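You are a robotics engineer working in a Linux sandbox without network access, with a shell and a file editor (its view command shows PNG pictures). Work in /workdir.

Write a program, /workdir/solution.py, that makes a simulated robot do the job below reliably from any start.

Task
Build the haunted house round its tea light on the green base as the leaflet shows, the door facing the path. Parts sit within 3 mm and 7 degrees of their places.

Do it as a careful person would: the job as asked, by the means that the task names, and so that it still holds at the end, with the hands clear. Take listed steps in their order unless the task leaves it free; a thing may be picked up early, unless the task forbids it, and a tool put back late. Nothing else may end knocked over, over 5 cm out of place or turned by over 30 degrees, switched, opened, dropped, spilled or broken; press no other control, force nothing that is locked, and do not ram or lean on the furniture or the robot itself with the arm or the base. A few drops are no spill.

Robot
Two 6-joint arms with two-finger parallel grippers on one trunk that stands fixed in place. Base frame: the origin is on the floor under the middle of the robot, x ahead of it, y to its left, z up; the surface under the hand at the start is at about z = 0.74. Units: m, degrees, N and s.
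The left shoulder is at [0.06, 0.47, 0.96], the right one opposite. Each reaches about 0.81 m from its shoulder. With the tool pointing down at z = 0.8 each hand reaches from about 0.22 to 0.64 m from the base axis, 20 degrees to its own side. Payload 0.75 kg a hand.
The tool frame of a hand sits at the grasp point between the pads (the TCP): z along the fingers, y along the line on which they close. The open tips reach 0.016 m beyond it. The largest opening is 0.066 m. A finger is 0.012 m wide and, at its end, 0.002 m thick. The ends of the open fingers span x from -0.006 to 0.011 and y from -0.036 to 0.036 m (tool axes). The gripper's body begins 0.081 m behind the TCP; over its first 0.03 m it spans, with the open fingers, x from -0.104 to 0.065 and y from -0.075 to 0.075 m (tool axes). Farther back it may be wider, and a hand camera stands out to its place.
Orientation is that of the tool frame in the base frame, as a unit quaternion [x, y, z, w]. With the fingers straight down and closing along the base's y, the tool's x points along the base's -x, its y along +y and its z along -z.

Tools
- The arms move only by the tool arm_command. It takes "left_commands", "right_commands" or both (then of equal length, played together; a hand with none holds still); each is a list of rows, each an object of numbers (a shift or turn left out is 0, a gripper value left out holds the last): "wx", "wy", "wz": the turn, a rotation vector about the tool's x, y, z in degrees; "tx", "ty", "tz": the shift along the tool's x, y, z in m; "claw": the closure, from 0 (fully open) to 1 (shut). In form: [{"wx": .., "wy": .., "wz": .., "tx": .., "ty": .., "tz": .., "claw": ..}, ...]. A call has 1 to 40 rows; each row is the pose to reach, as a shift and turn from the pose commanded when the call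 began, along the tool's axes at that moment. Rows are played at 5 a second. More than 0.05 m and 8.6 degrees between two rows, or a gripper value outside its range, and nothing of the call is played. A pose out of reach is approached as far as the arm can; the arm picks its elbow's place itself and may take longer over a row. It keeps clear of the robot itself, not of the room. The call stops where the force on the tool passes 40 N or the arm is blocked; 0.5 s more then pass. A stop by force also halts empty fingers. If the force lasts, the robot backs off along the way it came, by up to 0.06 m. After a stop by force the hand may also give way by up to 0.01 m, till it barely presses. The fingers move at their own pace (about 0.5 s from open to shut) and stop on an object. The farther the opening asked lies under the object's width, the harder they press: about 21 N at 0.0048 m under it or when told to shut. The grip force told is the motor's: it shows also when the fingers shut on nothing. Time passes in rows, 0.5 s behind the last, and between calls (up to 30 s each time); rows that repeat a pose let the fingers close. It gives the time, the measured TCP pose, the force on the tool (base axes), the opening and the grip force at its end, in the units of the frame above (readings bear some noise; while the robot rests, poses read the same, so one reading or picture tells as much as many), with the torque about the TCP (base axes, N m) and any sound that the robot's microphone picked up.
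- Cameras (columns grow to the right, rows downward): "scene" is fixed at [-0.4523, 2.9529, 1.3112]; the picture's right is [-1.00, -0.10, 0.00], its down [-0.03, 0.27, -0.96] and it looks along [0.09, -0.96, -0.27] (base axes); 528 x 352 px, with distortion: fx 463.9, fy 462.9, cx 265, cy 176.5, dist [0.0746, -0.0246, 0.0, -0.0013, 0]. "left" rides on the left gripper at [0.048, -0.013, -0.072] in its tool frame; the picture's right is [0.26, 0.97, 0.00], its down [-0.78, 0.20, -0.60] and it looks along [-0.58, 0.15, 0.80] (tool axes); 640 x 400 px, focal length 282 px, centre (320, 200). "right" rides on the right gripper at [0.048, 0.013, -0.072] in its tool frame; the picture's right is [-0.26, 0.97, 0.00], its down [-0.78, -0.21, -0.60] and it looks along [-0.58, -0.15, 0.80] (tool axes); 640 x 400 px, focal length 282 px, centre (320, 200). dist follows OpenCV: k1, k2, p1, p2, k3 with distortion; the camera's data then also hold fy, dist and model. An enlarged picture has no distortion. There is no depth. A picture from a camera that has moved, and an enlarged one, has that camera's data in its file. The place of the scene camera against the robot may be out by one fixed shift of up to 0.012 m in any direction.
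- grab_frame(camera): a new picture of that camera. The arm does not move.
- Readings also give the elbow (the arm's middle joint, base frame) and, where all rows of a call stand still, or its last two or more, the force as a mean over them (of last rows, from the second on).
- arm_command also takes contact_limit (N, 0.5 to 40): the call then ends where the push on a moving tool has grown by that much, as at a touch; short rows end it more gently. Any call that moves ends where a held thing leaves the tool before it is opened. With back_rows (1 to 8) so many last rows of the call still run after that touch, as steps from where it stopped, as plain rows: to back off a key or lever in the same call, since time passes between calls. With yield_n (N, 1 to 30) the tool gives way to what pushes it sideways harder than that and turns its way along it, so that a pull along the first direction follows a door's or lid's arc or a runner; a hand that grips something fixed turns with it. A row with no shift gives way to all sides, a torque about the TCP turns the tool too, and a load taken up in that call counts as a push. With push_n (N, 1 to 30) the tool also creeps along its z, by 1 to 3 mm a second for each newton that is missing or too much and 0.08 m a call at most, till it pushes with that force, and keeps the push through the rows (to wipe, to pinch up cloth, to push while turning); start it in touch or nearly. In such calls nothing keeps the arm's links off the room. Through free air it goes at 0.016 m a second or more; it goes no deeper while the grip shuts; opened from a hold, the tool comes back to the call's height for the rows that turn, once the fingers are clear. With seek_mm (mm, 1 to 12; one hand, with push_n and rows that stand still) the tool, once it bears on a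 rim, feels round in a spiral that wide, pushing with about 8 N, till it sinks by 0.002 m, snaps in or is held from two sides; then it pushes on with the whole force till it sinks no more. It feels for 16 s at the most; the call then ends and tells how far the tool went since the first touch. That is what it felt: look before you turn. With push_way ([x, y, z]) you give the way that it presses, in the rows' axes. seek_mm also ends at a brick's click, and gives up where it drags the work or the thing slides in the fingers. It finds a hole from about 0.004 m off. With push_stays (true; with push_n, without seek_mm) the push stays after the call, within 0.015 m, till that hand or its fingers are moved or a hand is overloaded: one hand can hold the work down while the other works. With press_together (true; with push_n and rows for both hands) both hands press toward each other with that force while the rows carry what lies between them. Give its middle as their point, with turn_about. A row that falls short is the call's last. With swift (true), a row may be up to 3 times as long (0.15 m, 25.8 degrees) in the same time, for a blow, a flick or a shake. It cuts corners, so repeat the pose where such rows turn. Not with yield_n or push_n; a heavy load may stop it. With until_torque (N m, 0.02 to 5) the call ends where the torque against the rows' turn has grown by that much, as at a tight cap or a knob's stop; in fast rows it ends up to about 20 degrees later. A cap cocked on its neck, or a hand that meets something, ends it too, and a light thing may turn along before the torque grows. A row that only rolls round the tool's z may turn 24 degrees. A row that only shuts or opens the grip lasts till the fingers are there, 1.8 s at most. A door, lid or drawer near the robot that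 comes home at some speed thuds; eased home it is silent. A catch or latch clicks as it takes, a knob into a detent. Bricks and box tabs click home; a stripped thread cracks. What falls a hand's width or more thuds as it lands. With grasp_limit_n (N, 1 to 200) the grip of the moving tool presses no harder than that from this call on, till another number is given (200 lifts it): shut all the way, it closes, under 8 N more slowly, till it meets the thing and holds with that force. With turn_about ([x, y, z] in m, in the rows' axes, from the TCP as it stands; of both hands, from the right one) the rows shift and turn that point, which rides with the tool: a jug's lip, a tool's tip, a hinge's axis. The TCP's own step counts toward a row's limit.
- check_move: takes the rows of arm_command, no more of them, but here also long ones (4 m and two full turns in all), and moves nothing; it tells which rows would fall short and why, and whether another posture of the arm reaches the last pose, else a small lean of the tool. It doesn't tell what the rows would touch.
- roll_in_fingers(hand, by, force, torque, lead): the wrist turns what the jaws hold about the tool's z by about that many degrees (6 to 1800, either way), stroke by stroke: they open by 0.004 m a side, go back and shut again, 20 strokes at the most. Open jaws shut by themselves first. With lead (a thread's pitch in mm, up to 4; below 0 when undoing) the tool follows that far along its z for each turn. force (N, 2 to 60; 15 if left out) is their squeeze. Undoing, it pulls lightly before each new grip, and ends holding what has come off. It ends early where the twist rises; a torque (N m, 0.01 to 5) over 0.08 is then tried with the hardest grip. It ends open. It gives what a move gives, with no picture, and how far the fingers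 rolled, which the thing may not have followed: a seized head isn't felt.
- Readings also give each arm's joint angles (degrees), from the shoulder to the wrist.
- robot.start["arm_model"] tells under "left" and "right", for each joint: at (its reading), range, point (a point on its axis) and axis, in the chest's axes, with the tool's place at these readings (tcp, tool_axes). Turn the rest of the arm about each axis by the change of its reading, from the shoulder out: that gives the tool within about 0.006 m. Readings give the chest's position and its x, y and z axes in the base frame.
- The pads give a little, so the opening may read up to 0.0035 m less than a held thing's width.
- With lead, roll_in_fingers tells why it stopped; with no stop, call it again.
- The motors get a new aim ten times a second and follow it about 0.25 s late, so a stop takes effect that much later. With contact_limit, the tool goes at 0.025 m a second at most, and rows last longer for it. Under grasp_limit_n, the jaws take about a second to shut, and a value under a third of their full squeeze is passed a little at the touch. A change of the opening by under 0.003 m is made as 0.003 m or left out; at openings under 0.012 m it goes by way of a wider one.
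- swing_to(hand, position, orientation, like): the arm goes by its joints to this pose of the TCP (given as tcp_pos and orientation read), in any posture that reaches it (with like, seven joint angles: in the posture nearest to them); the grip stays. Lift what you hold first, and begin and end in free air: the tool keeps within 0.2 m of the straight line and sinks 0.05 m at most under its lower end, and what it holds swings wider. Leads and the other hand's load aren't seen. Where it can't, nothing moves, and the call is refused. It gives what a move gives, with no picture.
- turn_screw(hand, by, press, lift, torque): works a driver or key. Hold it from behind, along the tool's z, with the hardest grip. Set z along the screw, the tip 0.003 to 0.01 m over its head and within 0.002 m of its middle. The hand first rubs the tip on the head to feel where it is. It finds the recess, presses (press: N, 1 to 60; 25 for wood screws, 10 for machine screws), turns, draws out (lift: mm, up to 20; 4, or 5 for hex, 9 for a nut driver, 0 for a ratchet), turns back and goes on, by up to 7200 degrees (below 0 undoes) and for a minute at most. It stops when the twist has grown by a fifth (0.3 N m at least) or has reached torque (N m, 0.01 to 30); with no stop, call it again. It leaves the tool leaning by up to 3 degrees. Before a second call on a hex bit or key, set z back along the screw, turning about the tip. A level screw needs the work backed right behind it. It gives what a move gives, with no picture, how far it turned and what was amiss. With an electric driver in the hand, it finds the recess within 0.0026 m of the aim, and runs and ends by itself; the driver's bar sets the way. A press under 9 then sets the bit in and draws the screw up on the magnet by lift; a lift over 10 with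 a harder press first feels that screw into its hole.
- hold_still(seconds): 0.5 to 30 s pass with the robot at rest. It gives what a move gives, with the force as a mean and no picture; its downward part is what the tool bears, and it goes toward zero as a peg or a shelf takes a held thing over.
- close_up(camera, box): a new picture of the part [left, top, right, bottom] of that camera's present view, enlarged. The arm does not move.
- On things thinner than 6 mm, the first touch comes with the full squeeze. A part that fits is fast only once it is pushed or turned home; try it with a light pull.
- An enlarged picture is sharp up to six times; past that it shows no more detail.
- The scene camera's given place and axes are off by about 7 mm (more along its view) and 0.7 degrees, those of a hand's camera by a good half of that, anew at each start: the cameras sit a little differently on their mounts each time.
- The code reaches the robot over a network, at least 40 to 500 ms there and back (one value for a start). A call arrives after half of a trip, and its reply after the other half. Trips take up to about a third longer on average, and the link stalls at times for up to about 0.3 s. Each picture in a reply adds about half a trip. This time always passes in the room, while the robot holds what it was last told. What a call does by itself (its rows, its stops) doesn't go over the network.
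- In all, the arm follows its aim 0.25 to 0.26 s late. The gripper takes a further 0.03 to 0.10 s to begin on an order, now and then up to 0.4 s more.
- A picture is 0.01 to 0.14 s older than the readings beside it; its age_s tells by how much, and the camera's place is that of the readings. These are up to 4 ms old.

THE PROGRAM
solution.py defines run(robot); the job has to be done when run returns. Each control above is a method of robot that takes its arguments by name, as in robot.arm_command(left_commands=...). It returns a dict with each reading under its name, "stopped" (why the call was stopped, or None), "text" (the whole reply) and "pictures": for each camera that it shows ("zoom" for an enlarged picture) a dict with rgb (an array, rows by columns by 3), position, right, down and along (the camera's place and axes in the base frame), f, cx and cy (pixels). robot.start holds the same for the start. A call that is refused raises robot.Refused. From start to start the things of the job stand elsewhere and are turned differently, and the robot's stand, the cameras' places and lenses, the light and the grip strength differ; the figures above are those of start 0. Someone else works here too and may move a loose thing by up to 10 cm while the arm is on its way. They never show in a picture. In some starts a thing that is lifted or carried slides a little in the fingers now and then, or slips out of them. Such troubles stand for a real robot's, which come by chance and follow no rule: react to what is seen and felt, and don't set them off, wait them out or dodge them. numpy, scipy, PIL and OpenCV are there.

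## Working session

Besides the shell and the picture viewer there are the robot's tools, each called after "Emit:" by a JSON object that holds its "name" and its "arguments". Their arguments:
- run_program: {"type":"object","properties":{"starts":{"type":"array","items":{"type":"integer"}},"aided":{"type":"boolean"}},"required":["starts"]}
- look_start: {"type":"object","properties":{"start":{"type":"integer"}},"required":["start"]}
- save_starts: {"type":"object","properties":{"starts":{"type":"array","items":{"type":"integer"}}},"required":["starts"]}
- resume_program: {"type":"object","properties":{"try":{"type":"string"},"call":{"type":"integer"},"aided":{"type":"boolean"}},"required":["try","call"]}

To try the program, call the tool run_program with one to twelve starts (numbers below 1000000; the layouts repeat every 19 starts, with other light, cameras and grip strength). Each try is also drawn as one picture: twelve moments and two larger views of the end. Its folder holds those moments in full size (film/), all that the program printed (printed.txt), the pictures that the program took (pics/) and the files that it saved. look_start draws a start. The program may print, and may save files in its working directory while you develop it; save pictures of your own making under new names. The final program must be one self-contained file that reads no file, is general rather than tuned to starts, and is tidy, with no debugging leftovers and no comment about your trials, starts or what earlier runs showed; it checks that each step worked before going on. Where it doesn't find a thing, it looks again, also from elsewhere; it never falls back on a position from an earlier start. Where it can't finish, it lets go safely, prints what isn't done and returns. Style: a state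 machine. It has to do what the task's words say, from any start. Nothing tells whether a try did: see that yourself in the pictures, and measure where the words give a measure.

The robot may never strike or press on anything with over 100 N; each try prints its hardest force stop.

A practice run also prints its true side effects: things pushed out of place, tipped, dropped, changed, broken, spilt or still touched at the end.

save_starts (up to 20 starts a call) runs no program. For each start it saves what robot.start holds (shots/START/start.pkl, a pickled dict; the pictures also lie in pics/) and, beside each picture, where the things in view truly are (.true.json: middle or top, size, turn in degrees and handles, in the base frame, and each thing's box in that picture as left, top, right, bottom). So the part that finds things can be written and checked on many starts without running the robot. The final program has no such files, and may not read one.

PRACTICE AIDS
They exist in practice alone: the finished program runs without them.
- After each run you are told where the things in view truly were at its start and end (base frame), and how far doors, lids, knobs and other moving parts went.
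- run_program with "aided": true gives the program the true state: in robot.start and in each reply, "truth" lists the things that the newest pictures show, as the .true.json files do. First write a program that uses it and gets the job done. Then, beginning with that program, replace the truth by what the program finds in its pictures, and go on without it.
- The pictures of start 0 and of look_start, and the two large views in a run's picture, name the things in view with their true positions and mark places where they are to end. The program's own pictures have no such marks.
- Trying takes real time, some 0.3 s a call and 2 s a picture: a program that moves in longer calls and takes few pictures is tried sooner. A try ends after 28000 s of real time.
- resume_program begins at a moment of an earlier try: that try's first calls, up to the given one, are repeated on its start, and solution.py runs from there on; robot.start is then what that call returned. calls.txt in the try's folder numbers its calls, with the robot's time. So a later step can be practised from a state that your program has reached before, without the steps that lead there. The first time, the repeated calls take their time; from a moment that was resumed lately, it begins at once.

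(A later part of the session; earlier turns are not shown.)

```bash
cd /workdir; cat src/f_arm.py src/g_room.py
```

```text
from e_vis import *
#---
# ---------------------------------------------------------------- calibration

class Calibration:
    """The errors of both arms, found from views of the base."""

    DOUBT = np.r_[np.radians([0.6, 0.6, 0.6, 1.2, 1.2, 3.5]), np.tile(np.repeat([3 * MM, 0.4 * DEG], 3), 2)]
    OWN = {'left': np.arange(18), 'right': np.arange(18, 36)}

    def __init__(self):
        self.forget()

    def forget(self):
        self.views = []                         # (side, joints, base as seen, covariance)
        self.adopt(np.zeros(36), None, None)

    def adopt(self, errors, base, cov):
        self.errors, self.base, self.cov = errors, base, cov
        self.chains = {side: Chain(side, errors[self.OWN[side]]) for side in SIDES}

    def rates(self, side, q, seen):
        """The base's pose by one view, its derivatives by the unknowns, and which these are."""
        chain = self.chains[side]
        tool, points, axes = chain.links(q)
        pose = tool @ chain.mount @ seen
        J = np.c_[motion(pose, points, axes), adjoint(inv(pose) @ tool), adjoint(inv(pose) @ chain.root)]
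        return pose, np.c_[J, -np.eye(6)[:, [0, 1, 5]]], np.r_[self.OWN[side], 36:39]

    def add(self, picture, fit):
        """Takes in a view of the base, unless it disagrees with the others."""
        before = self.errors, self.base, self.cov
        if not self.views:
            self.base = levelled(fit.pose)
        self.views.append((picture.side, picture.q, picture.inward @ fit.pose, fit.cov + picture.jitter(fit.pose)))
        agrees = self.solve() < 30
        if not agrees:
            self.views.pop()
            self.adopt(*before)
        return agrees

    def solve(self):
        """Fits all views together and returns the misfit of the last."""
        prior = np.r_[np.tile(self.DOUBT, 2) ** -2.0, 1, 1, 1]
        for _ in range(4):
            H, g = np.diag(prior), prior * np.r_[self.errors, 0, 0, 0]
            for side, q, seen, cov in self.views:
                pose, J, used = self.rates(side, q, seen)
                e, W = untwist(inv(self.base) @ pose), np.linalg.inv(cov)
                H[np.ix_(used, used)] += J.T @ W @ J
                g[used] += J.T @ W @ e
            step = -np.linalg.solve(H, g)
            self.adopt(self.errors + step[:36], self.base @ frame(rz(step[38]), (*step[36:38], 0)), np.linalg.inv(H))
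        return e @ W @ e

    def worth(self, side, q):
        """How much a view of the base from this posture would tell."""
        chain = self.chains[side]
        _, J, used = self.rates(side, q, inv(chain.tool(q) @ chain.mount) @ self.base)
        return np.linalg.slogdet(J @ self.cov[np.ix_(used, used)] @ J.T + spread(0.3, 0.07))[1]


# ---------------------------------------------------------------- an arm

class Trouble(Exception):
    """A move ended early or can't be made."""


class Arm:
    """One arm. Its frames are true ones, but `aim`, the commanded one, is as the robot reckons."""

    # How far each joint stays beyond its aim while its angle rises and while it falls.
    LAG = np.radians([[-0.14, 0.35, -0.05, -0.15, -0.21, -0.16], [0.14, 2.4, 0.75, 0.15, 0.21, 0.16]])
    READ = [0, 1, 3, 4, 5, 6]
    berth = 0.03                                # room to be left round it

    def __init__(self, robot, side, calibration):
        self.robot, self.side, self.calibration, self.plain = robot, side, calibration, Chain(side)
        self.signs = np.array([-1, 1, 1, -1, 1, -1]) if side == 'left' else np.ones(6)
        self.note(robot.start)
        self.aim, self.lag = self.plain.tool(self.q), self.LAG
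        self.skew = robot.start['pictures'][side]['position'] - (self.aim @ self.plain.mount)[:3, 3]
        self.opening, self.load, self.white = self.width, None, np.float32([185, 175, 165])

    def note(self, reply):
        side = self.side
        read = frame(Rotation.from_quat(reply[side + '_orientation']).as_matrix(), reply[side + '_tcp_pos'])
        self.q = self.plain.sharpen(np.radians(reply[side + '_joint angles'])[self.READ] * self.signs, read)
        self.width, self.borne = reply[side + '_width'], reply[side + '_contact_force'][2]

    @property
    def chain(self):
        return self.calibration.chains[self.side]

    @property
    def pose(self):
        return self.chain.tool(self.q)

    @property
    def shape(self):
        return self.shape_at(self.q)

    def shape_at(self, q):
        tool, points, _ = self.chain.links(q)
        return arm_shape(self.opening, apply(inv(tool), points[2]))

    def balls(self):
        """Balls round the hand and what it holds, in the tool's frame."""
        if not self.load:
            return np.unique(np.r_[hand_balls(self.opening), hand_balls(WIDEST)], axis=0)
        held = self.load.kind.balls
        return np.r_[hand_balls(self.opening), np.c_[apply(self.load.place, held[:, :3]), held[:, 3]]]

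    def swing(self, posture):
        """Goes by the joints, which also makes the commanded pose a known one."""
        q, like = posture - self.LAG.mean(0), np.zeros(7)
        self.aim, self.lag = self.plain.tool(q), self.LAG
        like[self.READ] = np.degrees(q) * self.signs
        self.note(self.robot.swing_to(hand=self.side, position=self.aim[:3, 3].tolist(), like=like.tolist(),
                                      orientation=Rotation.from_matrix(self.aim[:3, :3]).as_quat().tolist()))

    def play(self, aims, opening=None):
        """Commands these poses in turn; an opening of 0 grips, and leaves the fingers as they stop."""
        for first in range(0, len(aims), 40):
            part = aims[first:first + 40]
            values = (untwist(inv(self.aim) @ part) / np.r_[1, 1, 1, DEG, DEG, DEG]).round(7).tolist()
            rows = [dict(zip(('tx', 'ty', 'tz', 'wx', 'wy', 'wz'), v)) for v in values]
            if opening is not None:
                rows = [dict(row, claw=float(np.clip(1 - opening / WIDEST, 0, 1))) for row in rows]
            reply = self.robot.arm_command(**{self.side + '_commands': rows})
            self.note(reply)
            self.aim = part[-1]
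            if opening is not None:
                self.opening = opening or self.width + MM
            if reply['stopped'] or np.abs(self.q - self.plain.joints(self.aim)).max() > 8 * DEG:
                self.swing(self.q)
                raise Trouble(reply['stopped'] or 'the arm fell short')
            if self.load and not self.holds():
                raise Trouble(f'the {self.load.kind.name} has slipped out')

    def holds(self):
        return self.width > max(1.5 * MM, 0.5 * self.opening - MM)

    def grip(self, opening):
        self.play(self.aim[None], opening)

    def relax(self):
        """Aims where the arm is, so that it presses on nothing."""
        self.play(self.plain.tool(np.linspace(self.plain.joints(self.aim), self.q - self.lag.mean(0), 3)[1:]))

    def travel(self, route, pace=0.04, opening=None):
        """Goes through these postures, straight in the joints, aiming off by their lag."""
        corners, q = [self.plain.joints(self.aim)], self.q
        for goal in route:
            lag = np.where(np.abs(goal - q) < 0.1 * DEG, np.clip(q - corners[-1], *self.LAG), np.where(goal > q, *self.LAG))
            corners += [q - lag, goal - lag]
            q = goal
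        dense = np.concatenate([np.linspace(a, b, 30) for a, b in zip(corners, corners[1:])])
        frames = self.plain.tool(dense)
        moves = untwist(inv(frames[:-1]) @ frames[1:])
        gone = np.r_[0, np.cumsum(np.maximum(norm(moves[:, :3]) / pace, norm(moves[:, 3:]) / (3.3 * pace)) + 1e-9)]
        rows = np.arange(1, np.ceil(gone[-1]) + 3)
        speed = np.minimum(np.minimum(rows, rows[::-1]), 3)
        at = np.r_[np.cumsum(speed) / speed.sum(), 1] * gone[-1]
        self.lag = self.LAG
        self.play(self.plain.tool(np.array([np.interp(at, gone, joint) for joint in dense.T]).T), opening)

    def shift_for(self, tip, goal):
        """The shift of the aim that is likeliest to bring a point of the tool to the goal, given
        the joints' slack, and that the arm strays the more the farther its aim is shifted."""
        best = goal - apply(self.pose, tip)
        aimed = self.plain.joints(shift(best) @ self.aim)
        tool, points, axes = self.plain.links(aimed)
        per_shift = np.linalg.solve(motion(shift(tool[:3, 3]), points, axes), np.eye(6)[:, :3]).T
        offset, near, heading = aimed - best @ per_shift, np.clip(self.q, *(aimed + self.lag)), rz(aimed[0]).T
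        tool, points, axes = self.chain.links(near)
        at, astray = apply(tool, tip), unit([[1, 1, 1], [1, -1, -1], [-1, 1, -1], [-1, -1, 1]]) @ heading
        for spans, counts in (((7, 3, 26), (15, 5, 35)), ((0.8, 0.9, 1), (7, 7, 7))):
            ways = best + MM * grid(*[np.linspace(-a, a, n) for a, n in zip(spans, counts)]) @ heading
            strays = np.sqrt(0.3 * MM * np.minimum(norm(ways) + MM, 7 * MM))
            q = offset + (ways + strays[:, None] * astray[:, None]) @ per_shift
            miss = at + (np.clip(self.q, q + self.lag[0], q + self.lag[1]) - near) @ np.cross(axes, at - points) - goal
            best = ways[((miss ** 2).sum(-1).mean(0) + 0.005 * MM * norm(ways)).argmin()]
        return best

    def slide(self, tip, goal):
        """Brings a point of the tool to the goal without turning the aim, which is the arm's
        quietest way to move, and learns the joints' lag on the way."""
        way, before = self.shift_for(tip, goal), self.q
        rows = int(max(norm(goal - apply(self.pose, tip)) / (5 * MM), norm(way) / 0.04)) + 1
        self.play(shift(np.linspace(0, way, rows + 1)[1:]) @ self.aim)
        lag, moved = self.q - self.plain.joints(self.aim), self.q - before
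        self.lag = self.lag + np.where(np.abs(moved) > 0.08 * DEG, (lag - np.where(moved > 0, *self.lag)) / 2, 0)
        self.lag = self.lag + lag - np.clip(lag, *self.lag)

    def home_in(self, tip, goal, within):
        """Comes down to the goal in ever smaller steps, till the point is that close or is borne."""
        free = self.borne
        for tries in range(10):
            miss = apply(self.pose, tip) - goal
            if max(norm(miss[:2]) / within, abs(miss[2]) / (1.3 * MM)) < max(tries / 4, 1) or self.borne - free > 7:
                break
            self.slide(tip, goal + np.clip(0.4 * miss[2] - 2 * MM, 0, 10 * MM) * UP)

    def lower(self, tip, goal, entry):
        """Lets a point of the tool down to the goal, in small steps near a rim that lies `entry`
        over it, and stops where something bears the tool. Tells the height that is left."""
        miss, free, urge, leeway = apply(self.pose, tip) - goal, self.borne, 0.0, 0.8 * MM
        for _ in range(30):
            over = miss[2] - entry
            inside = over < -2 * MM
            if over > 2 * MM:
                free = self.borne
            if miss[2] < 0.8 * MM or self.borne - free > (7 if inside else 3.5) or urge > (5 if inside else 3) * MM:
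                break
            step = min(miss[2], 15 * MM, -2 * over) if inside else max(1.3 * MM, 0.45 * over, over - 12 * MM)
            astray = norm(miss[:2]) > leeway and over > -0.5 * MM and over - step < 1.5 * MM
            if astray:
                step, leeway = max(over - 1.5 * MM, 0), leeway + 0.08 * MM
            self.slide(tip, goal + (miss[2] - step - urge * (not astray)) * UP)
            before, miss = miss, apply(self.pose, tip) - goal
            urge = 0.0 if before[2] - miss[2] > 0.4 * MM else urge + 0.8 * MM * (not astray)
        return miss[2]

    def view(self, q=None):
        return View(self.chain.tool(self.q if q is None else q), self.chain.mount, finger_shape(self.opening))

    def picture(self, points=None, border=0.0):
        """A new picture, enlarged to these points with a border round them."""
        zoom, view = 1, self.view()
        if points is not None:
            uv = view.project(points)
            pad = border * view.scale(points.mean(0))
            low, high = np.clip([uv.min(0) - pad, uv.max(0) + pad], 0, view.size)
            zoom = min(*view.size / np.maximum(high - low, 1), 5, 3.3 / MM / view.scale(points.mean(0)))
        if zoom < 1.2:
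            data = self.robot.grab_frame(camera=self.side)['pictures'][self.side]
        else:
            half = view.size / zoom / 2
            middle = np.clip((low + high) / 2, half, view.size - half)
            box = np.r_[middle - half, middle + half].round().astype(int).tolist()
            data = self.robot.close_up(camera=self.side, box=box)['pictures']['zoom']
        u, _, vt = np.linalg.svd(np.c_[data['right'], data['down'], data['along']])
        q = self.plain.sharpen(self.q, frame(u @ vt, data['position'] - self.skew) @ inv(self.plain.mount))
        picture = Picture(data, self.side, q, self.chain.tool(q), self.chain.mount, view.fingers, self.white)
        self.white = picture.white
        return picture
from f_arm import *
#---
# ---------------------------------------------------------------- the room

class Thing:
    """A thing at a place on its parent: a holder, a part of the house, an arm, or else the room."""

    def __init__(self, kind, place=None, parent=None):
        self.kind, self.shape, self.place, self.parent = kind, kind.shape, place, parent
        self.berth = {LEAFLET: 8 * MM, DECK: 4 * MM}.get(kind, 0)
        self.lost = place is None
        self.seat = None

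    @property
    def pose(self):
        return self.parent.pose @ self.place if self.parent else self.place

    @property
    def root(self):
        """The thing at the bottom of its stack."""
        return self.parent.root if isinstance(self.parent, Thing) else self

    def under(self, other):
        """Whether this is the other thing or bears it."""
        return other is self or isinstance(other.parent, Thing) and self.under(other.parent)

    def put(self, pose, parent=None):
        self.parent, self.seat, self.lost = parent, None, False
        self.correct(pose)

    def correct(self, pose):
        self.place = inv(self.parent.pose) @ pose if self.parent else pose

    def settle(self, seat):
        self.place, self.parent, self.seat, self.lost = seat.spot, seat.support, seat, False
        return self

    def lose(self):
        self.put(self.pose)
        self.lost = True

    def points(self, most=40):
        balls = self.kind.balls
        return apply(self.pose, balls[np.linspace(0, len(balls) - 1, most).astype(int), :3])


class Seat:
    """Where a part is to go: a spot on a support, or on the table if that is None."""

    def __init__(self, kind, support, spot, entry=0.0):
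        self.kind, self.support, self.spot, self.entry = kind, support, spot, entry

    @property
    def pose(self):
        return self.support.pose @ self.spot if self.support else self.spot


class Room:
    """What is known of the things, the arms and the table."""

    CELL = 5 * MM
    AXES = np.arange(0.15, 0.85, CELL), np.arange(-0.62, 0.62, CELL)

    def __init__(self, arms):
        self.arms = arms
        self.things = [Thing(kind) for kind in (BASE, LEAFLET, WALL_RACK, POST_RACK, STOREY, ROOF, LIGHT, CHIMNEY, CHIMNEY)]
        self.base, self.leaflet, self.deck = *self.things[:2], Thing(DECK, np.eye(4))
        self.slots = [Seat(kind, rack, place, 10 * MM) for rack in self.things for kind, place in RACKED.get(rack.kind, [])]
        self.things += [Thing(slot.kind).settle(slot) for slot in self.slots]
        self.steps = [[Seat(kind, self.every(support)[0], place, kind.entry) for kind, support, place in step]
                      for step in STEPS]
        self.cells = level(grid(*self.AXES), TABLE)
        self.bare = np.zeros([len(axis) for axis in self.AXES], bool)
        self.clutter = np.full(self.bare.shape, 0.025)          # how high unknown things may stand

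    def every(self, kind):
        return [thing for thing in self.things if thing.kind is kind]

    def empty(self, seats):
        return [seat for seat in seats if all(thing.seat is not seat for thing in self.things)]

    def steps_left(self):
        return [self.empty(step) for step in self.steps if self.empty(step)]

    def spare(self, kind):
        """The things of this kind that aren't yet part of the house."""
        return [thing for thing in self.every(kind) if not any(thing.seat in step for step in self.steps)]

    @contextlib.contextmanager
    def supposing(self):
        """Whatever is done to the things within is forgotten afterwards."""
        states = [dict(vars(thing)) for thing in self.things]
        yield
        for thing, state in zip(self.things, states):
            vars(thing).update(state)

    def other(self, arm):
        return self.arms[arm is self.arms[0]]

    def solids(self, without=()):
        return [thing for thing in self.things + [self.deck] if not thing.root.lost and thing not in without]

    def stack(self, bottom, without=()):
        """A thing and all that it bears, but for the stacks of these others."""
        return [thing for thing in self.things if bottom.under(thing) and not thing.lost or thing is bottom
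                if not any(other is not bottom and bottom.under(other) and other.under(thing) for other in without)]

    def whole(self, bottom, without=()):
        """The shape and the colours of such a stack."""
        shape, stack = Shape(), self.stack(bottom, without)
        for thing in stack:
            local = np.eye(4)
            step = thing
            while step is not bottom:
                local, step = step.place @ local, step.parent
            shape.join(thing.shape, local)
        return shape, sorted({colour for thing in stack for colour in thing.kind.colours})

    def gaps(self, points, radii, bodies, table=True):
        """The least gap between each set of balls and these bodies, or the table with what may be on it."""
        gap = points[..., 2] - TABLE - (radii > 0.01) * self.read(self.clutter, points) + (0 if table else 1)
        low, high = points.reshape(-1, 3).min(0) - 0.1, points.reshape(-1, 3).max(0) + 0.1
        for body in bodies:
            shape, pose = body.shape, body.pose
            middle = apply(pose, shape.middle)
            if norm(middle - np.clip(middle, low, high)) < shape.radius:
                gap = np.minimum(gap, shape.clearance(apply(inv(pose), points)) - body.berth)
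        return (gap - radii).min(-1)

    def clearance(self, arm, postures):
        """How clear the arm is of all else; it keeps high and near while things are unknown."""
        points, radii = arm.chain.body(postures, arm.balls())
        gap = self.gaps(points, radii, self.solids([arm.load]) + [self.other(arm)])
        if any(thing.lost for thing in self.things):
            gap = np.minimum(gap, (points[..., 2] - radii).min(-1) - TABLE - 0.09)
        if self.leaflet.lost:
            gap = np.minimum(gap, 0.6 - (points[..., 0] + radii).max(-1))
        return gap

    def places(self):
        """Points all over the table and the plates on it, as far as an arm reaches."""
        reached = cdist(self.cells[:, :2], [at[:2] for at in SHOULDER.values()]).min(1) < 0.78
        places = self.cells[reached & ((self.cells[:, :2] > WORKTOP[0] - 0.02) & (self.cells[:, :2] < WORKTOP[1])).all(1)]
        for plate in self.solids():
            if plate.kind in PLATES:
                places[plate.shape.clearance(apply(inv(plate.pose), places + 5 * MM * UP)) < 0, 2] += 14 * MM
        return places

    def chart(self, pictures):
        """Notes where these pictures show the table bare, or a known thing on it."""
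        for picture in pictures:
            seen = picture.among([self.leaflet] * (not self.leaflet.lost)).sees(self.cells)
            self.bare.ravel()[seen] |= picture.shows(['table'], picture.project(self.cells[seen]))
        self.bare |= self.distances(self.solids([self.leaflet, self.deck])) < 0.02
        self.clutter = np.where(self.leeway([]) < 0.025, 0.025, 0.002)

    def distances(self, things):
        """A map of how far the cells of the table are from these things."""
        covered = np.zeros(self.bare.shape, np.uint8)
        for thing in things:
            cv2.fillConvexPoly(covered, cv2.convexHull(self.cell_of(apply(thing.pose, thing.shape.corners))[:, ::-1]), 1)
        return cv2.distanceTransform(1 - covered, cv2.DIST_L2, 5) * self.CELL

    def leeway(self, things):
        """The same, but also from all that isn't bare table."""
        bare = cv2.morphologyEx(self.bare.astype(np.uint8), cv2.MORPH_CLOSE, np.ones((5, 5)))
        bare[[0, -1]] = bare[:, [0, -1]] = 0
        return np.minimum(cv2.distanceTransform(bare, cv2.DIST_L2, 5) * self.CELL, self.distances(things))

    def cell_of(self, points):
        cells = (points[..., :2] - [axis[0] for axis in self.AXES]) / self.CELL
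        return np.clip(cells.round(), 0, np.subtract(self.bare.shape, 1)).astype(np.int32)

    def read(self, chart, points):
        cells = self.cell_of(points)
        return chart[cells[..., 0], cells[..., 1]]
```

```bash
cd /workdir; cat src/d_kit.py src/c_body.py
```

```text
from c_body import *
#---
# ---------------------------------------------------------------- the kit

def spot(x=0.0, y=0.0, z=0.0, turn=0.0):
    """A frame given in mm and degrees about z."""
    return frame(rz(turn * DEG), np.array([x, y, z]) * MM)


def pinch(width, x=0.0, y=0.0, z=0.0, turn=0.0, cost=0.0, most=130, roll=0.0):
    """A place to hold a thing: the pads meet there along y, turned about z and rolled about x,
    and the hand may come in up to `most` degrees from straight above."""
    frames = [spot(x, y, z, turn) @ frame(rx(roll * DEG) @ ry(a * DEG) @ DOWN @ rz(flip)) @ shift(-PAD)
              for a in range(-most, most + 1, 10) for flip in (0, np.pi)]
    return [(T, width * MM, cost) for T in frames]


def resting_poses(shape, turns):
    """The ways in which the shape lies on a table, over the origin: upright first, and if it is
    round, on its rim as well."""
    centre, downs = shape.filling(shape.radius / 12).mean(0), [-UP] + [np.eye(3)[0]] * (len(turns) > 4)
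    for plane in ConvexHull(shape.corners).equations:
        down, depth = plane[:3], -plane[:3] @ centre - plane[3]
        flat = (shape.corners - centre) @ laid(down).T
        support = cv2.convexHull(flat[flat[:, 2] < 0.4 * MM - depth, :2].astype(np.float32))
        if (cv2.pointPolygonTest(support, (0, 0), True) > 0.09 * depth + 0.5 * MM
                and (turns[:, :3, :3] @ down @ np.transpose(downs)).max() < np.cos(12 * DEG)):
            downs.append(down)
    poses = [frame(laid(down)) @ shift(-shape.middle) for down in downs]
    return [raised(T, -apply(T, shape.corners)[:, 2].min()) for T in poses]


def laid(down):
    """A rotation that turns this direction down."""
    return ry(np.arccos(np.clip(-down[2], -1, 1))) @ rz(-np.arctan2(down[1], down[0]) * (abs(down[2]) < 0.999))


class Kind:
    """What all things of one kind share. Each stands on the origin of its frame, front to -y."""

    def __init__(self, name, shape, colours, turns=1, pinches=(), entry=10):
        self.name, self.shape, self.colours = name, shape, colours
        self.turns = frame(rz(np.arange(turns) * 2 * np.pi / turns))     # leave it the same
        self.entry = entry * MM                 # how far it goes into its seat
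        grips = sum(pinches, [])
        self.grips, self.widths, self.costs = (np.array([g[k] for g in grips]) for k in range(3))
        self.rests = resting_poses(shape, self.turns) if grips else [np.eye(4)]
        inner = shape.filling(max(10 * MM, shape.radius / 20))
        outer = np.unique(np.r_[shape.corners, shape.edges[:, :2].mean(1)].round(3), axis=0)
        outer = outer[np.unique(np.floor(outer / (5 * MM)), axis=0, return_index=True)[1]]
        self.balls = np.r_[np.c_[inner, np.full(len(inner), 4 * MM)], np.c_[outer, np.full(len(outer), MM)]]


def peg(w, d, top):
    return [level(rect(w - 2.2, d - 2.2), 0), level(rect(w, d), 2.5), level(rect(w, d), top)]


def plate(w, d, r):
    return Shape().loft(level(rect(w, d, r=r), 0), level(rect(w, d, r=r), 14))


def base_kind():
    shape = plate(190, 150, 12)
    for x, y in grid((-36, 36), (-16, 56)):
        shape.mark(level(rect(17, 17, x, y), 14))
    shape.mark(level(circle(22.5, 0, 20), 18)).mark(level(circle(19.3, 0, 20), 18))
    shape.lump(level(circle(22.5, 0, 20, 16), 13), level(circle(22.5, 0, 20, 16), 18))
    for x, y in ((0, -30), (3, -45), (-2, -60)):
        shape.mark(level(rect(22, 11, x, y, 3), 14.4))
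    shape.mark(level(rect(19, 9, -66, -50), 14)).mark(level(rect(27, 9, 62, -50), 14))
    webs = [(55, 0, y, 90, 0) for y in (-16, 56)] + [(55, x, 20, 0, 0) for x in (-36, 36)]
    webs += [(50.5, x, y, 90, 0.2) for x, y in grid((-69.75, 69.75), (-16, 56))]
    webs += [(10.5, x, 69.75, 0, 0.25) for x in (-36, 36)] + [(20.5, x, -64.75, 0, 0.4) for x in (-66, 62)]
    kind = Kind('base', shape, ['green'], 1, [pinch(w, x, y, 8, turn, cost, 40) for w, x, y, turn, cost in webs])
    kind.grips, kind.rests = above(kind.grips @ shift(-6 * MM * UP), 8.5 * MM), kind.rests[:1]
    return kind


def leaflet_kind():
    sheet = Shape().loft(upright(rect(420, 297, 0, 148.5), 0), upright(rect(420, 297, 0, 148.5), 1))
    prints = [[(-194.5, 214.5), (-163.5, 239), (-107, 217), (-135, 191)], rect(88, 67.5, 150, 43, 5)]
    for outline in prints + [rect(400, 259.5, 0, 136), rect(200, 259.5, 0, 136), rect(400, 87, 0, 136.5)]:
        sheet.mark(upright(np.array(outline), 0), np.array([0.0, -1, 0]))
    return Kind('leaflet', Shape().join(sheet, frame(rx(-28.5 * DEG), (0, 0, 5 * MM))), ['green', 'cream'])


def post_rack_kind():
    shape = plate(170, 150, 5)
    for x in (10, 55):
        shape.mark(level(rect(13, 13, x, -58), 14))
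    return Kind('post holder', shape, ['grey'])


def light_kind():
    shape = Shape()
    shape.loft(*[level(circle(r), z) for r, z in ((17.5, 0), (18.5, 1), (18.5, 16), (17.5, 17))], marked=False)
    flame = ((2.3, 17), (4.3, 22.3), (3.7, 27.9), (0.6, 36))
    shape.loft(*[level(circle(r, n=12), z) for r, z in flame], marked=False)
    pinches = [pinch(37, z=15.5, turn=a, most=60) for a in range(0, 180, 30)]
    pinches += [pinch(37, z=10, turn=a, cost=0.5) for a in (0, 90)]
    return Kind('tea light', shape, ['cream', 'orange'], 12, pinches, 4)


def post_kind():
    shape = Shape().loft(*peg(16, 16, 10), ends=(True, False))
    for w, x, y in [(8, 0, 0)] + [(5.1, x, y) for x, y in grid((-5.45, 5.45), (-5.45, 5.45))]:
        rings = [level(rect(w - less, w - less, x, y), z) for less, z in ((0, 10), (0, 74.1), (2.4, 76))]
        shape.loft(*rings, ends=(False, True))
    pinches = [pinch(16, z=z, turn=a, cost=cost) for a in (0, 90) for z, cost in ((62, 0), (68, 0.05), (45, 0.2))]
    return Kind('post', shape, ['dark'], 4, pinches)


def wall_pinches():
    return [pinch(5, z=55), pinch(5, z=60, cost=0.1), pinch(63, z=42, turn=90, cost=1)]


def wall_kind():
    shape = Shape().loft(level(rect(63, 5), 0), level(rect(63, 5), 64))
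    for x in (-12, 12):
        shape.mark_faces(arch(19, 16, 50, x), 2.7)
    return Kind('window wall', shape, ['purple', 'orange'], 2, wall_pinches(), 66)


def door_kind():
    doorway = arch(24, 0, 42.2)
    shape = Shape().cutout(np.vstack([doorway, [[-31.5, 0], [-31.5, 64], [31.5, 64], [31.5, 0]]]), 5)
    shape.mark_faces(arch(28, 0, 44.2), 2.7, closed=False)
    return Kind('door wall', shape, ['purple', 'orange'], 2, wall_pinches(), 66)


def storey_kind():
    skirt, box = rect(100, 100), rect(58, 44)
    shape = Shape().loft(level(skirt, 0), level(skirt, 9), level(box, 19))
    shape.loft(level(box, 19), level(box, 53.7), level(rect(55, 41), 56), ends=(False, True))
    for x in (-16, 0, 16):
        shape.mark_faces(arch(9, 26, 44, x), 22.2)
    shape.mark_faces(arch(9, 26, 44), 29.2, 90 * DEG).mark(level(rect(89.5, 89.5), 0), -UP)
    pinches = [pinch(44, z=44), pinch(58, z=44, turn=90, cost=0.25)]
    return Kind('upper storey', shape, ['purple', 'dark', 'orange'], 2, pinches, 6)


def roof_kind():
    eaves, ridge = rect(78, 56), rect(78, 20)
    shape = Shape().loft(level(eaves, 0), level(eaves, 9), level(ridge, 26))
    shape.loft(level(ridge, 26), level(ridge, 36), ends=(False, True))
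    for w, d, x in ((13, 13, -26), (15, 9, 0), (13, 13, 26)):
        shape.mark(level(rect(w, d, x), 36))
    shape.mark(level(rect(59, 45), 0), -UP)
    pinches = [pinch(20, z=34), pinch(56, z=11, cost=0.3)]
    return Kind('roof', shape, ['dark', 'grey'], 2, pinches, 6)


def chimney_kind():
    shape = Shape().loft(*peg(12, 12, 22), ends=(True, False))
    cap = ((13.6, 0.35, 22), (15, 0.7, 22.7), (15, 0.7, 31.3), (13.6, 0.35, 32))
    shape.loft(*[level(rect(w, w, r=r, n=2), z) for w, r, z in cap], marked=False).mark(level(rect(9, 9), 32.1))
    pinches = [pinch(w, z=27, turn=a + b, cost=cost) for w, a, cost in ((15, 0, 0), (21, 45, 0.5)) for b in (0, 90)]
    pinches += [pinch(32, z=16, turn=a, cost=0.5, most=30, roll=90) for a in range(0, 360, 90)]
    return Kind('chimney', shape, ['red'], 4, pinches)


def bat_kind():
    wing = [(4.5, 11), (4.5, 42), (5, 44), (9, 42.6), (13, 48.4), (19, 47.4), (21, 53.4), (26, 58.2),
            (13, 62), (4.9, 54.3), (4.5, 62), (0, 57.3)]
    shape = Shape().loft(*peg(14, 8, 11)).cutout(mirrored(wing), 8)
    for x in (-2.2, 2.2):
        shape.mark_faces(circle(1.3, x, 53.4, 8), 4.2)
    pinches = [pinch(8, z=50), pinch(9, z=32, turn=90, cost=0.4)]
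    return Kind('bat', shape, ['dark'], 1, pinches)


def tree_kind():
    outline = [(9, 11), (4.5, 37), (15.8, 46.6), (15.8, 48.4), (21.8, 57.9), (21.4, 59.7), (18.7, 59.6),
               (12.6, 50), (2.9, 42.7), (5.3, 66), (4.8, 67.8), (1.5, 67.9), (0.8, 65.5), (-1.8, 42.4),
               (-10.1, 50.6), (-11.3, 63.7), (-14.4, 63.4), (-14, 52.5), (-22.2, 54.2), (-22.4, 51.4),
               (-16.4, 49.2), (-4.5, 37), (-9, 11)]
    shape = Shape().loft(*peg(18, 8, 11), ends=(True, False)).cutout(np.array(outline), 8)
    pinches = [pinch(8, z=40), pinch(8, 2, 0, 56, cost=0.1), pinch(8, -14, 0, 54, cost=0.2),
               pinch(8, 15, 0, 52, cost=0.3), pinch(11.5, z=30, turn=90, cost=0.6)]
    return Kind('tree', shape, ['brown'], 1, pinches)


def stone_kind():
    shape = Shape().loft(*peg(26, 8, 3), ends=(True, False)).cutout(arch(26, 2.5, 44), 8)
    cross = [(1.3, 19.6), (1.3, 31.6), (6.5, 31.6), (6.5, 34.4), (1.3, 34.4), (1.3, 38.5)]
    shape.mark_faces(mirrored(cross), 4.1)
    pinches = [pinch(8, z=35), pinch(8, z=40, cost=0.1), pinch(26, z=31, turn=90, cost=0.2)]
    return Kind('gravestone', shape, ['grey'], 1, pinches)


DECK = Kind('deck of the robot', Shape().lump(*[level(rect(440, 1240, -40), z) for z in (775, 834)]), [])
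BASE, LEAFLET = base_kind(), leaflet_kind()
POST_RACK, WALL_RACK = post_rack_kind(), Kind('wall holder', plate(82, 130, 5), ['grey'])
LIGHT, POST, WALL, DOOR = light_kind(), post_kind(), wall_kind(), door_kind()
STOREY, ROOF, CHIMNEY = storey_kind(), roof_kind(), chimney_kind()
BAT, TREE, STONE = bat_kind(), tree_kind(), stone_kind()

PLATES = BASE, POST_RACK, WALL_RACK
RACKED = {POST_RACK: [(POST, spot(x, 58, 4)) for x in (-66, -22, 22, 66)]
          + [(TREE, spot(-45, 0, 4)), (BAT, spot(40, 0, 4)), (STONE, spot(-55, -58, 4))],
          WALL_RACK: [(DOOR, spot(0, -48, 4))] + [(WALL, spot(0, y, 4)) for y in (-16, 16, 48)]}

# The leaflet's steps: each part, what it rests on, and where.
STEPS = [[(LIGHT, BASE, spot(0, 20, 14))],
         [(POST, BASE, spot(x, y, 4)) for x, y in grid((-36, 36), (-16, 56))],
         [(WALL, BASE, spot(x, y, 14, a)) for x, y, a in ((-36, 20, 90), (0, 56, 0), (36, 20, 90))],
         [(DOOR, BASE, spot(0, -16, 14))],
         [(STOREY, BASE, spot(0, 20, 74))],
         [(ROOF, STOREY, spot(0, 0, 50))],
         [(CHIMNEY, ROOF, spot(x, 0, 26)) for x in (-26, 26)],
         [(BAT, ROOF, spot(0, 0, 26))],
         [(TREE, BASE, spot(-66, -50, 4)), (STONE, BASE, spot(62, -50, 4))]]
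from b_shape import *
#---
# ---------------------------------------------------------------- the robot's geometry

SIDES = ('left', 'right')
OUTWARD = {'left': 1, 'right': -1}
SHOULDER = {side: np.array([0.06, 0.47 * OUTWARD[side], 0.96]) for side in SIDES}
UPPER, UPPER_BEND, FORE, HAND = 0.3059, 11.22 * DEG, 0.3, 0.2
MOUNT = {'left': twist(np.r_[0.0483, -0.0129, -0.07245, np.radians([-31.16, -23.97, 72.44])]),
         'right': twist(np.r_[0.0483, 0.0129, -0.07245, np.radians([-25.67, -33.42, 100.85])])}
FOCAL = 282.0
DOWN = np.diag([-1.0, 1.0, -1.0])
WIDEST = 0.066
PAD = np.array([0.003, 0.0, 0.008])             # where the fingers hold, in the tool's frame
FINGER = np.array([[16.4, -2, 8.5, 1], [-20, -14, 15.6, 17.6], [-45, -26, 26, 25], [-75, -26, 26, 25]])
JOINT_RANGE = np.radians([[-130, -90, 32, -168, 12, -168], [130, 69.8, 151, 168, 120, 168]])
JOINT_EASE = np.radians([10, 8, 26, 10, 22, 10])


def ease(q):
    """How well an arm works in these postures: 1 at best, below 0 where it doesn't."""
    return np.minimum((np.minimum(q - JOINT_RANGE[0], JOINT_RANGE[1] - q) / JOINT_EASE).min(-1), 1)


def motion(at, points, axes):
    """The twists, in the frame `at`, of unit turns about these axes: one column each."""
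    R = at[:3, :3]
    return np.c_[np.cross(axes, at[:3, 3] - points) @ R, axes @ R].T


class Chain:
    """An arm's geometry, with the errors of its joints' zeros, its camera's mount and its shoulder."""

    def __init__(self, side, errors=np.zeros(18)):
        self.zeros = errors[:6]
        self.mount = twist(errors[6:12]) @ MOUNT[side]
        self.root = shift(SHOULDER[side]) @ twist(errors[12:])

    def links(self, q):
        """The tool's frame, and for each joint a point on its axis and the axis' direction."""
        q = np.moveaxis(q + self.zeros, -1, 0)
        turned = self.root[:3, :3] @ rz(q[0])
        fore = turned @ ry(q[1] + q[2])
        rolled = fore @ rz(q[3])
        R = rolled @ ry(q[4]) @ rz(q[5])
        elbow = self.root[:3, 3] + (turned @ ry(q[1] + UPPER_BEND))[..., 2] * UPPER
        wrist = elbow + fore[..., 2] * FORE
        shoulder = np.broadcast_to(self.root[:3, 3], wrist.shape)
        axes = [turned[..., 2], turned[..., 1], turned[..., 1], fore[..., 2], rolled[..., 1], R[..., 2]]
        return (frame(R, wrist + HAND * R[..., 2]),
                np.stack([shoulder, shoulder, elbow, wrist, wrist, wrist], -2), np.stack(axes, -2))

    def tool(self, q):
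        return self.links(q)[0]

    def joints(self, T):
        """Joint angles for tool frames, elbow up; the arm is stretched out where it can't reach."""
        T = inv(self.root) @ T
        w = T[..., :3, 3] - HAND * T[..., :3, 2]
        bend = np.arccos(np.clip(((w * w).sum(-1) - UPPER ** 2 - FORE ** 2) / (2 * UPPER * FORE), -1, 1))
        turn = np.arctan2(w[..., 1], w[..., 0])
        lift = np.arctan2(norm(w[..., :2]), w[..., 2]) - np.arctan2(FORE * np.sin(bend), UPPER + FORE * np.cos(bend))
        M = ry(-lift - bend) @ rz(-turn) @ T[..., :3, :3]
        return np.stack([turn, lift - UPPER_BEND, bend + UPPER_BEND, np.arctan2(M[..., 1, 2], M[..., 0, 2]),
                         lean_of(M), np.arctan2(M[..., 2, 1], -M[..., 2, 0])], -1) - self.zeros

    def sharpen(self, q, T):
        """The joint angles that agree best with their readings q and with the tool frame read, T."""
        tool, points, axes = self.links(q)
        J, doubt = motion(tool, points, axes), spread(0.13, 0.055)
        return q + J.T @ np.linalg.solve(J @ J.T + doubt / (0.03 * DEG) ** 2, untwist(inv(tool) @ T))

    def body(self, q, balls):
        """Where a hand's balls and those of its forearm are in these postures, and their radii."""
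        tool, points, axes = self.links(q)
        back = np.arange(1, 5)[:, None] * 0.06
        fore = points[..., None, 3, :] - back * axes[..., None, 3, :]
        return np.concatenate([apply(tool, balls[:, :3]), fore], -2), np.r_[balls[:, 3], [0.045] * len(back)]

    def looking(self, eye, point, roll=0.0):
        """The postures in which the camera at `eye` has the point in the part of its view that
        the fingers leave free."""
        ahead = unit(point - eye)
        left = unit(np.cross(UP, ahead))
        R = np.stack([left, np.cross(ahead, left), ahead], -1) @ rz(roll) @ rx(-17 * DEG)
        return self.joints(frame(R, eye) @ inv(self.mount))

    def lookouts(self, point, distances, heights):
        """Postures with ease that look at the point from these distances and heights (degrees)."""
        sideways = np.radians(np.arange(-90, 91, 22.5))
        far, high, bearing, roll = grid(distances, np.radians(heights), sideways, sideways[::2]).T
        home = self.root[:3, 3] - point
        eyes = point + far[:, None] * (rz(np.arctan2(home[1], home[0]) + bearing) @ ry(-high))[..., 0]
        postures = self.looking(eyes, point, roll)
        return postures[(ease(postures) > 0.3) & (np.abs(eyes[:, :2] - [0.32, 0]) < [0.3, 0.62]).all(1)]


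def above(tools, height):
    """The tool frames, each raised as far as needed to keep its fingertips at this height."""
    tips = apply(tools, np.array([[x, 0, FINGER[0, 0]] for x in FINGER[0, 1:3]]) * MM)
    return raised(tools, np.maximum(height - tips[..., 2].min(-1), 0))


@functools.lru_cache
def finger_shape(opening):
    """The fingers as they hide things from the cameras."""
    shape = Shape()
    for k in (-1, 1):
        rings = [level(rect(b - a, t, (a + b) / 2, k * (opening / MM + t) / 2), z) for z, a, b, t in FINGER]
        shape.lump(*rings[:2]).lump(*rings[1:])
    return shape


def arm_shape(opening, elbow):
    """A hand and its forearm, in the tool's frame."""
    shape = Shape().join(finger_shape(opening), np.eye(4))
    for outline, front, back in ((rect(50, 156), -72, -120), (rect(182, 66, -17), -68, -128), (rect(90, 90), -120, -240)):
        shape.lump(level(outline, front), level(outline, back))
    cube = grid(*[(-35, 35)] * 3)
    return shape.lump(cube - UP * HAND / MM, cube + elbow / MM)


@functools.lru_cache
def hand_balls(opening):
    """Balls (x, y, z, radius) in the tool's frame that cover a hand with its two cameras."""
    balls = [(0, y, -96, 24) for y in np.linspace(-55, 55, 6)]
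    balls += [(x, y, -101, 26) for x in (-35, -60, -82) for y in (-10, 10)]
    balls += [(56, -14, -84, 19), (56, 14, -84, 19), (30, 0, -96, 22), *[(0, 0, z, 42) for z in (-130, -165, -200)]]
    for z in (16.4, 11, 5, -2, -10, -19, -29, -40, -52, -66):
        a, b, t = (np.interp(-z, -FINGER[:, 0], FINGER[:, k]) for k in (1, 2, 3))
        r = min(t / 2, 6)
        for x, y in grid(np.linspace(a + r / 2, b - r / 2, 3), np.unique([r, t - r])):
            balls += [(x, k * (opening / MM / 2 + y), min(z, 16.4 - r), r) for k in (-1, 1)]
    return np.array(balls) * MM
```

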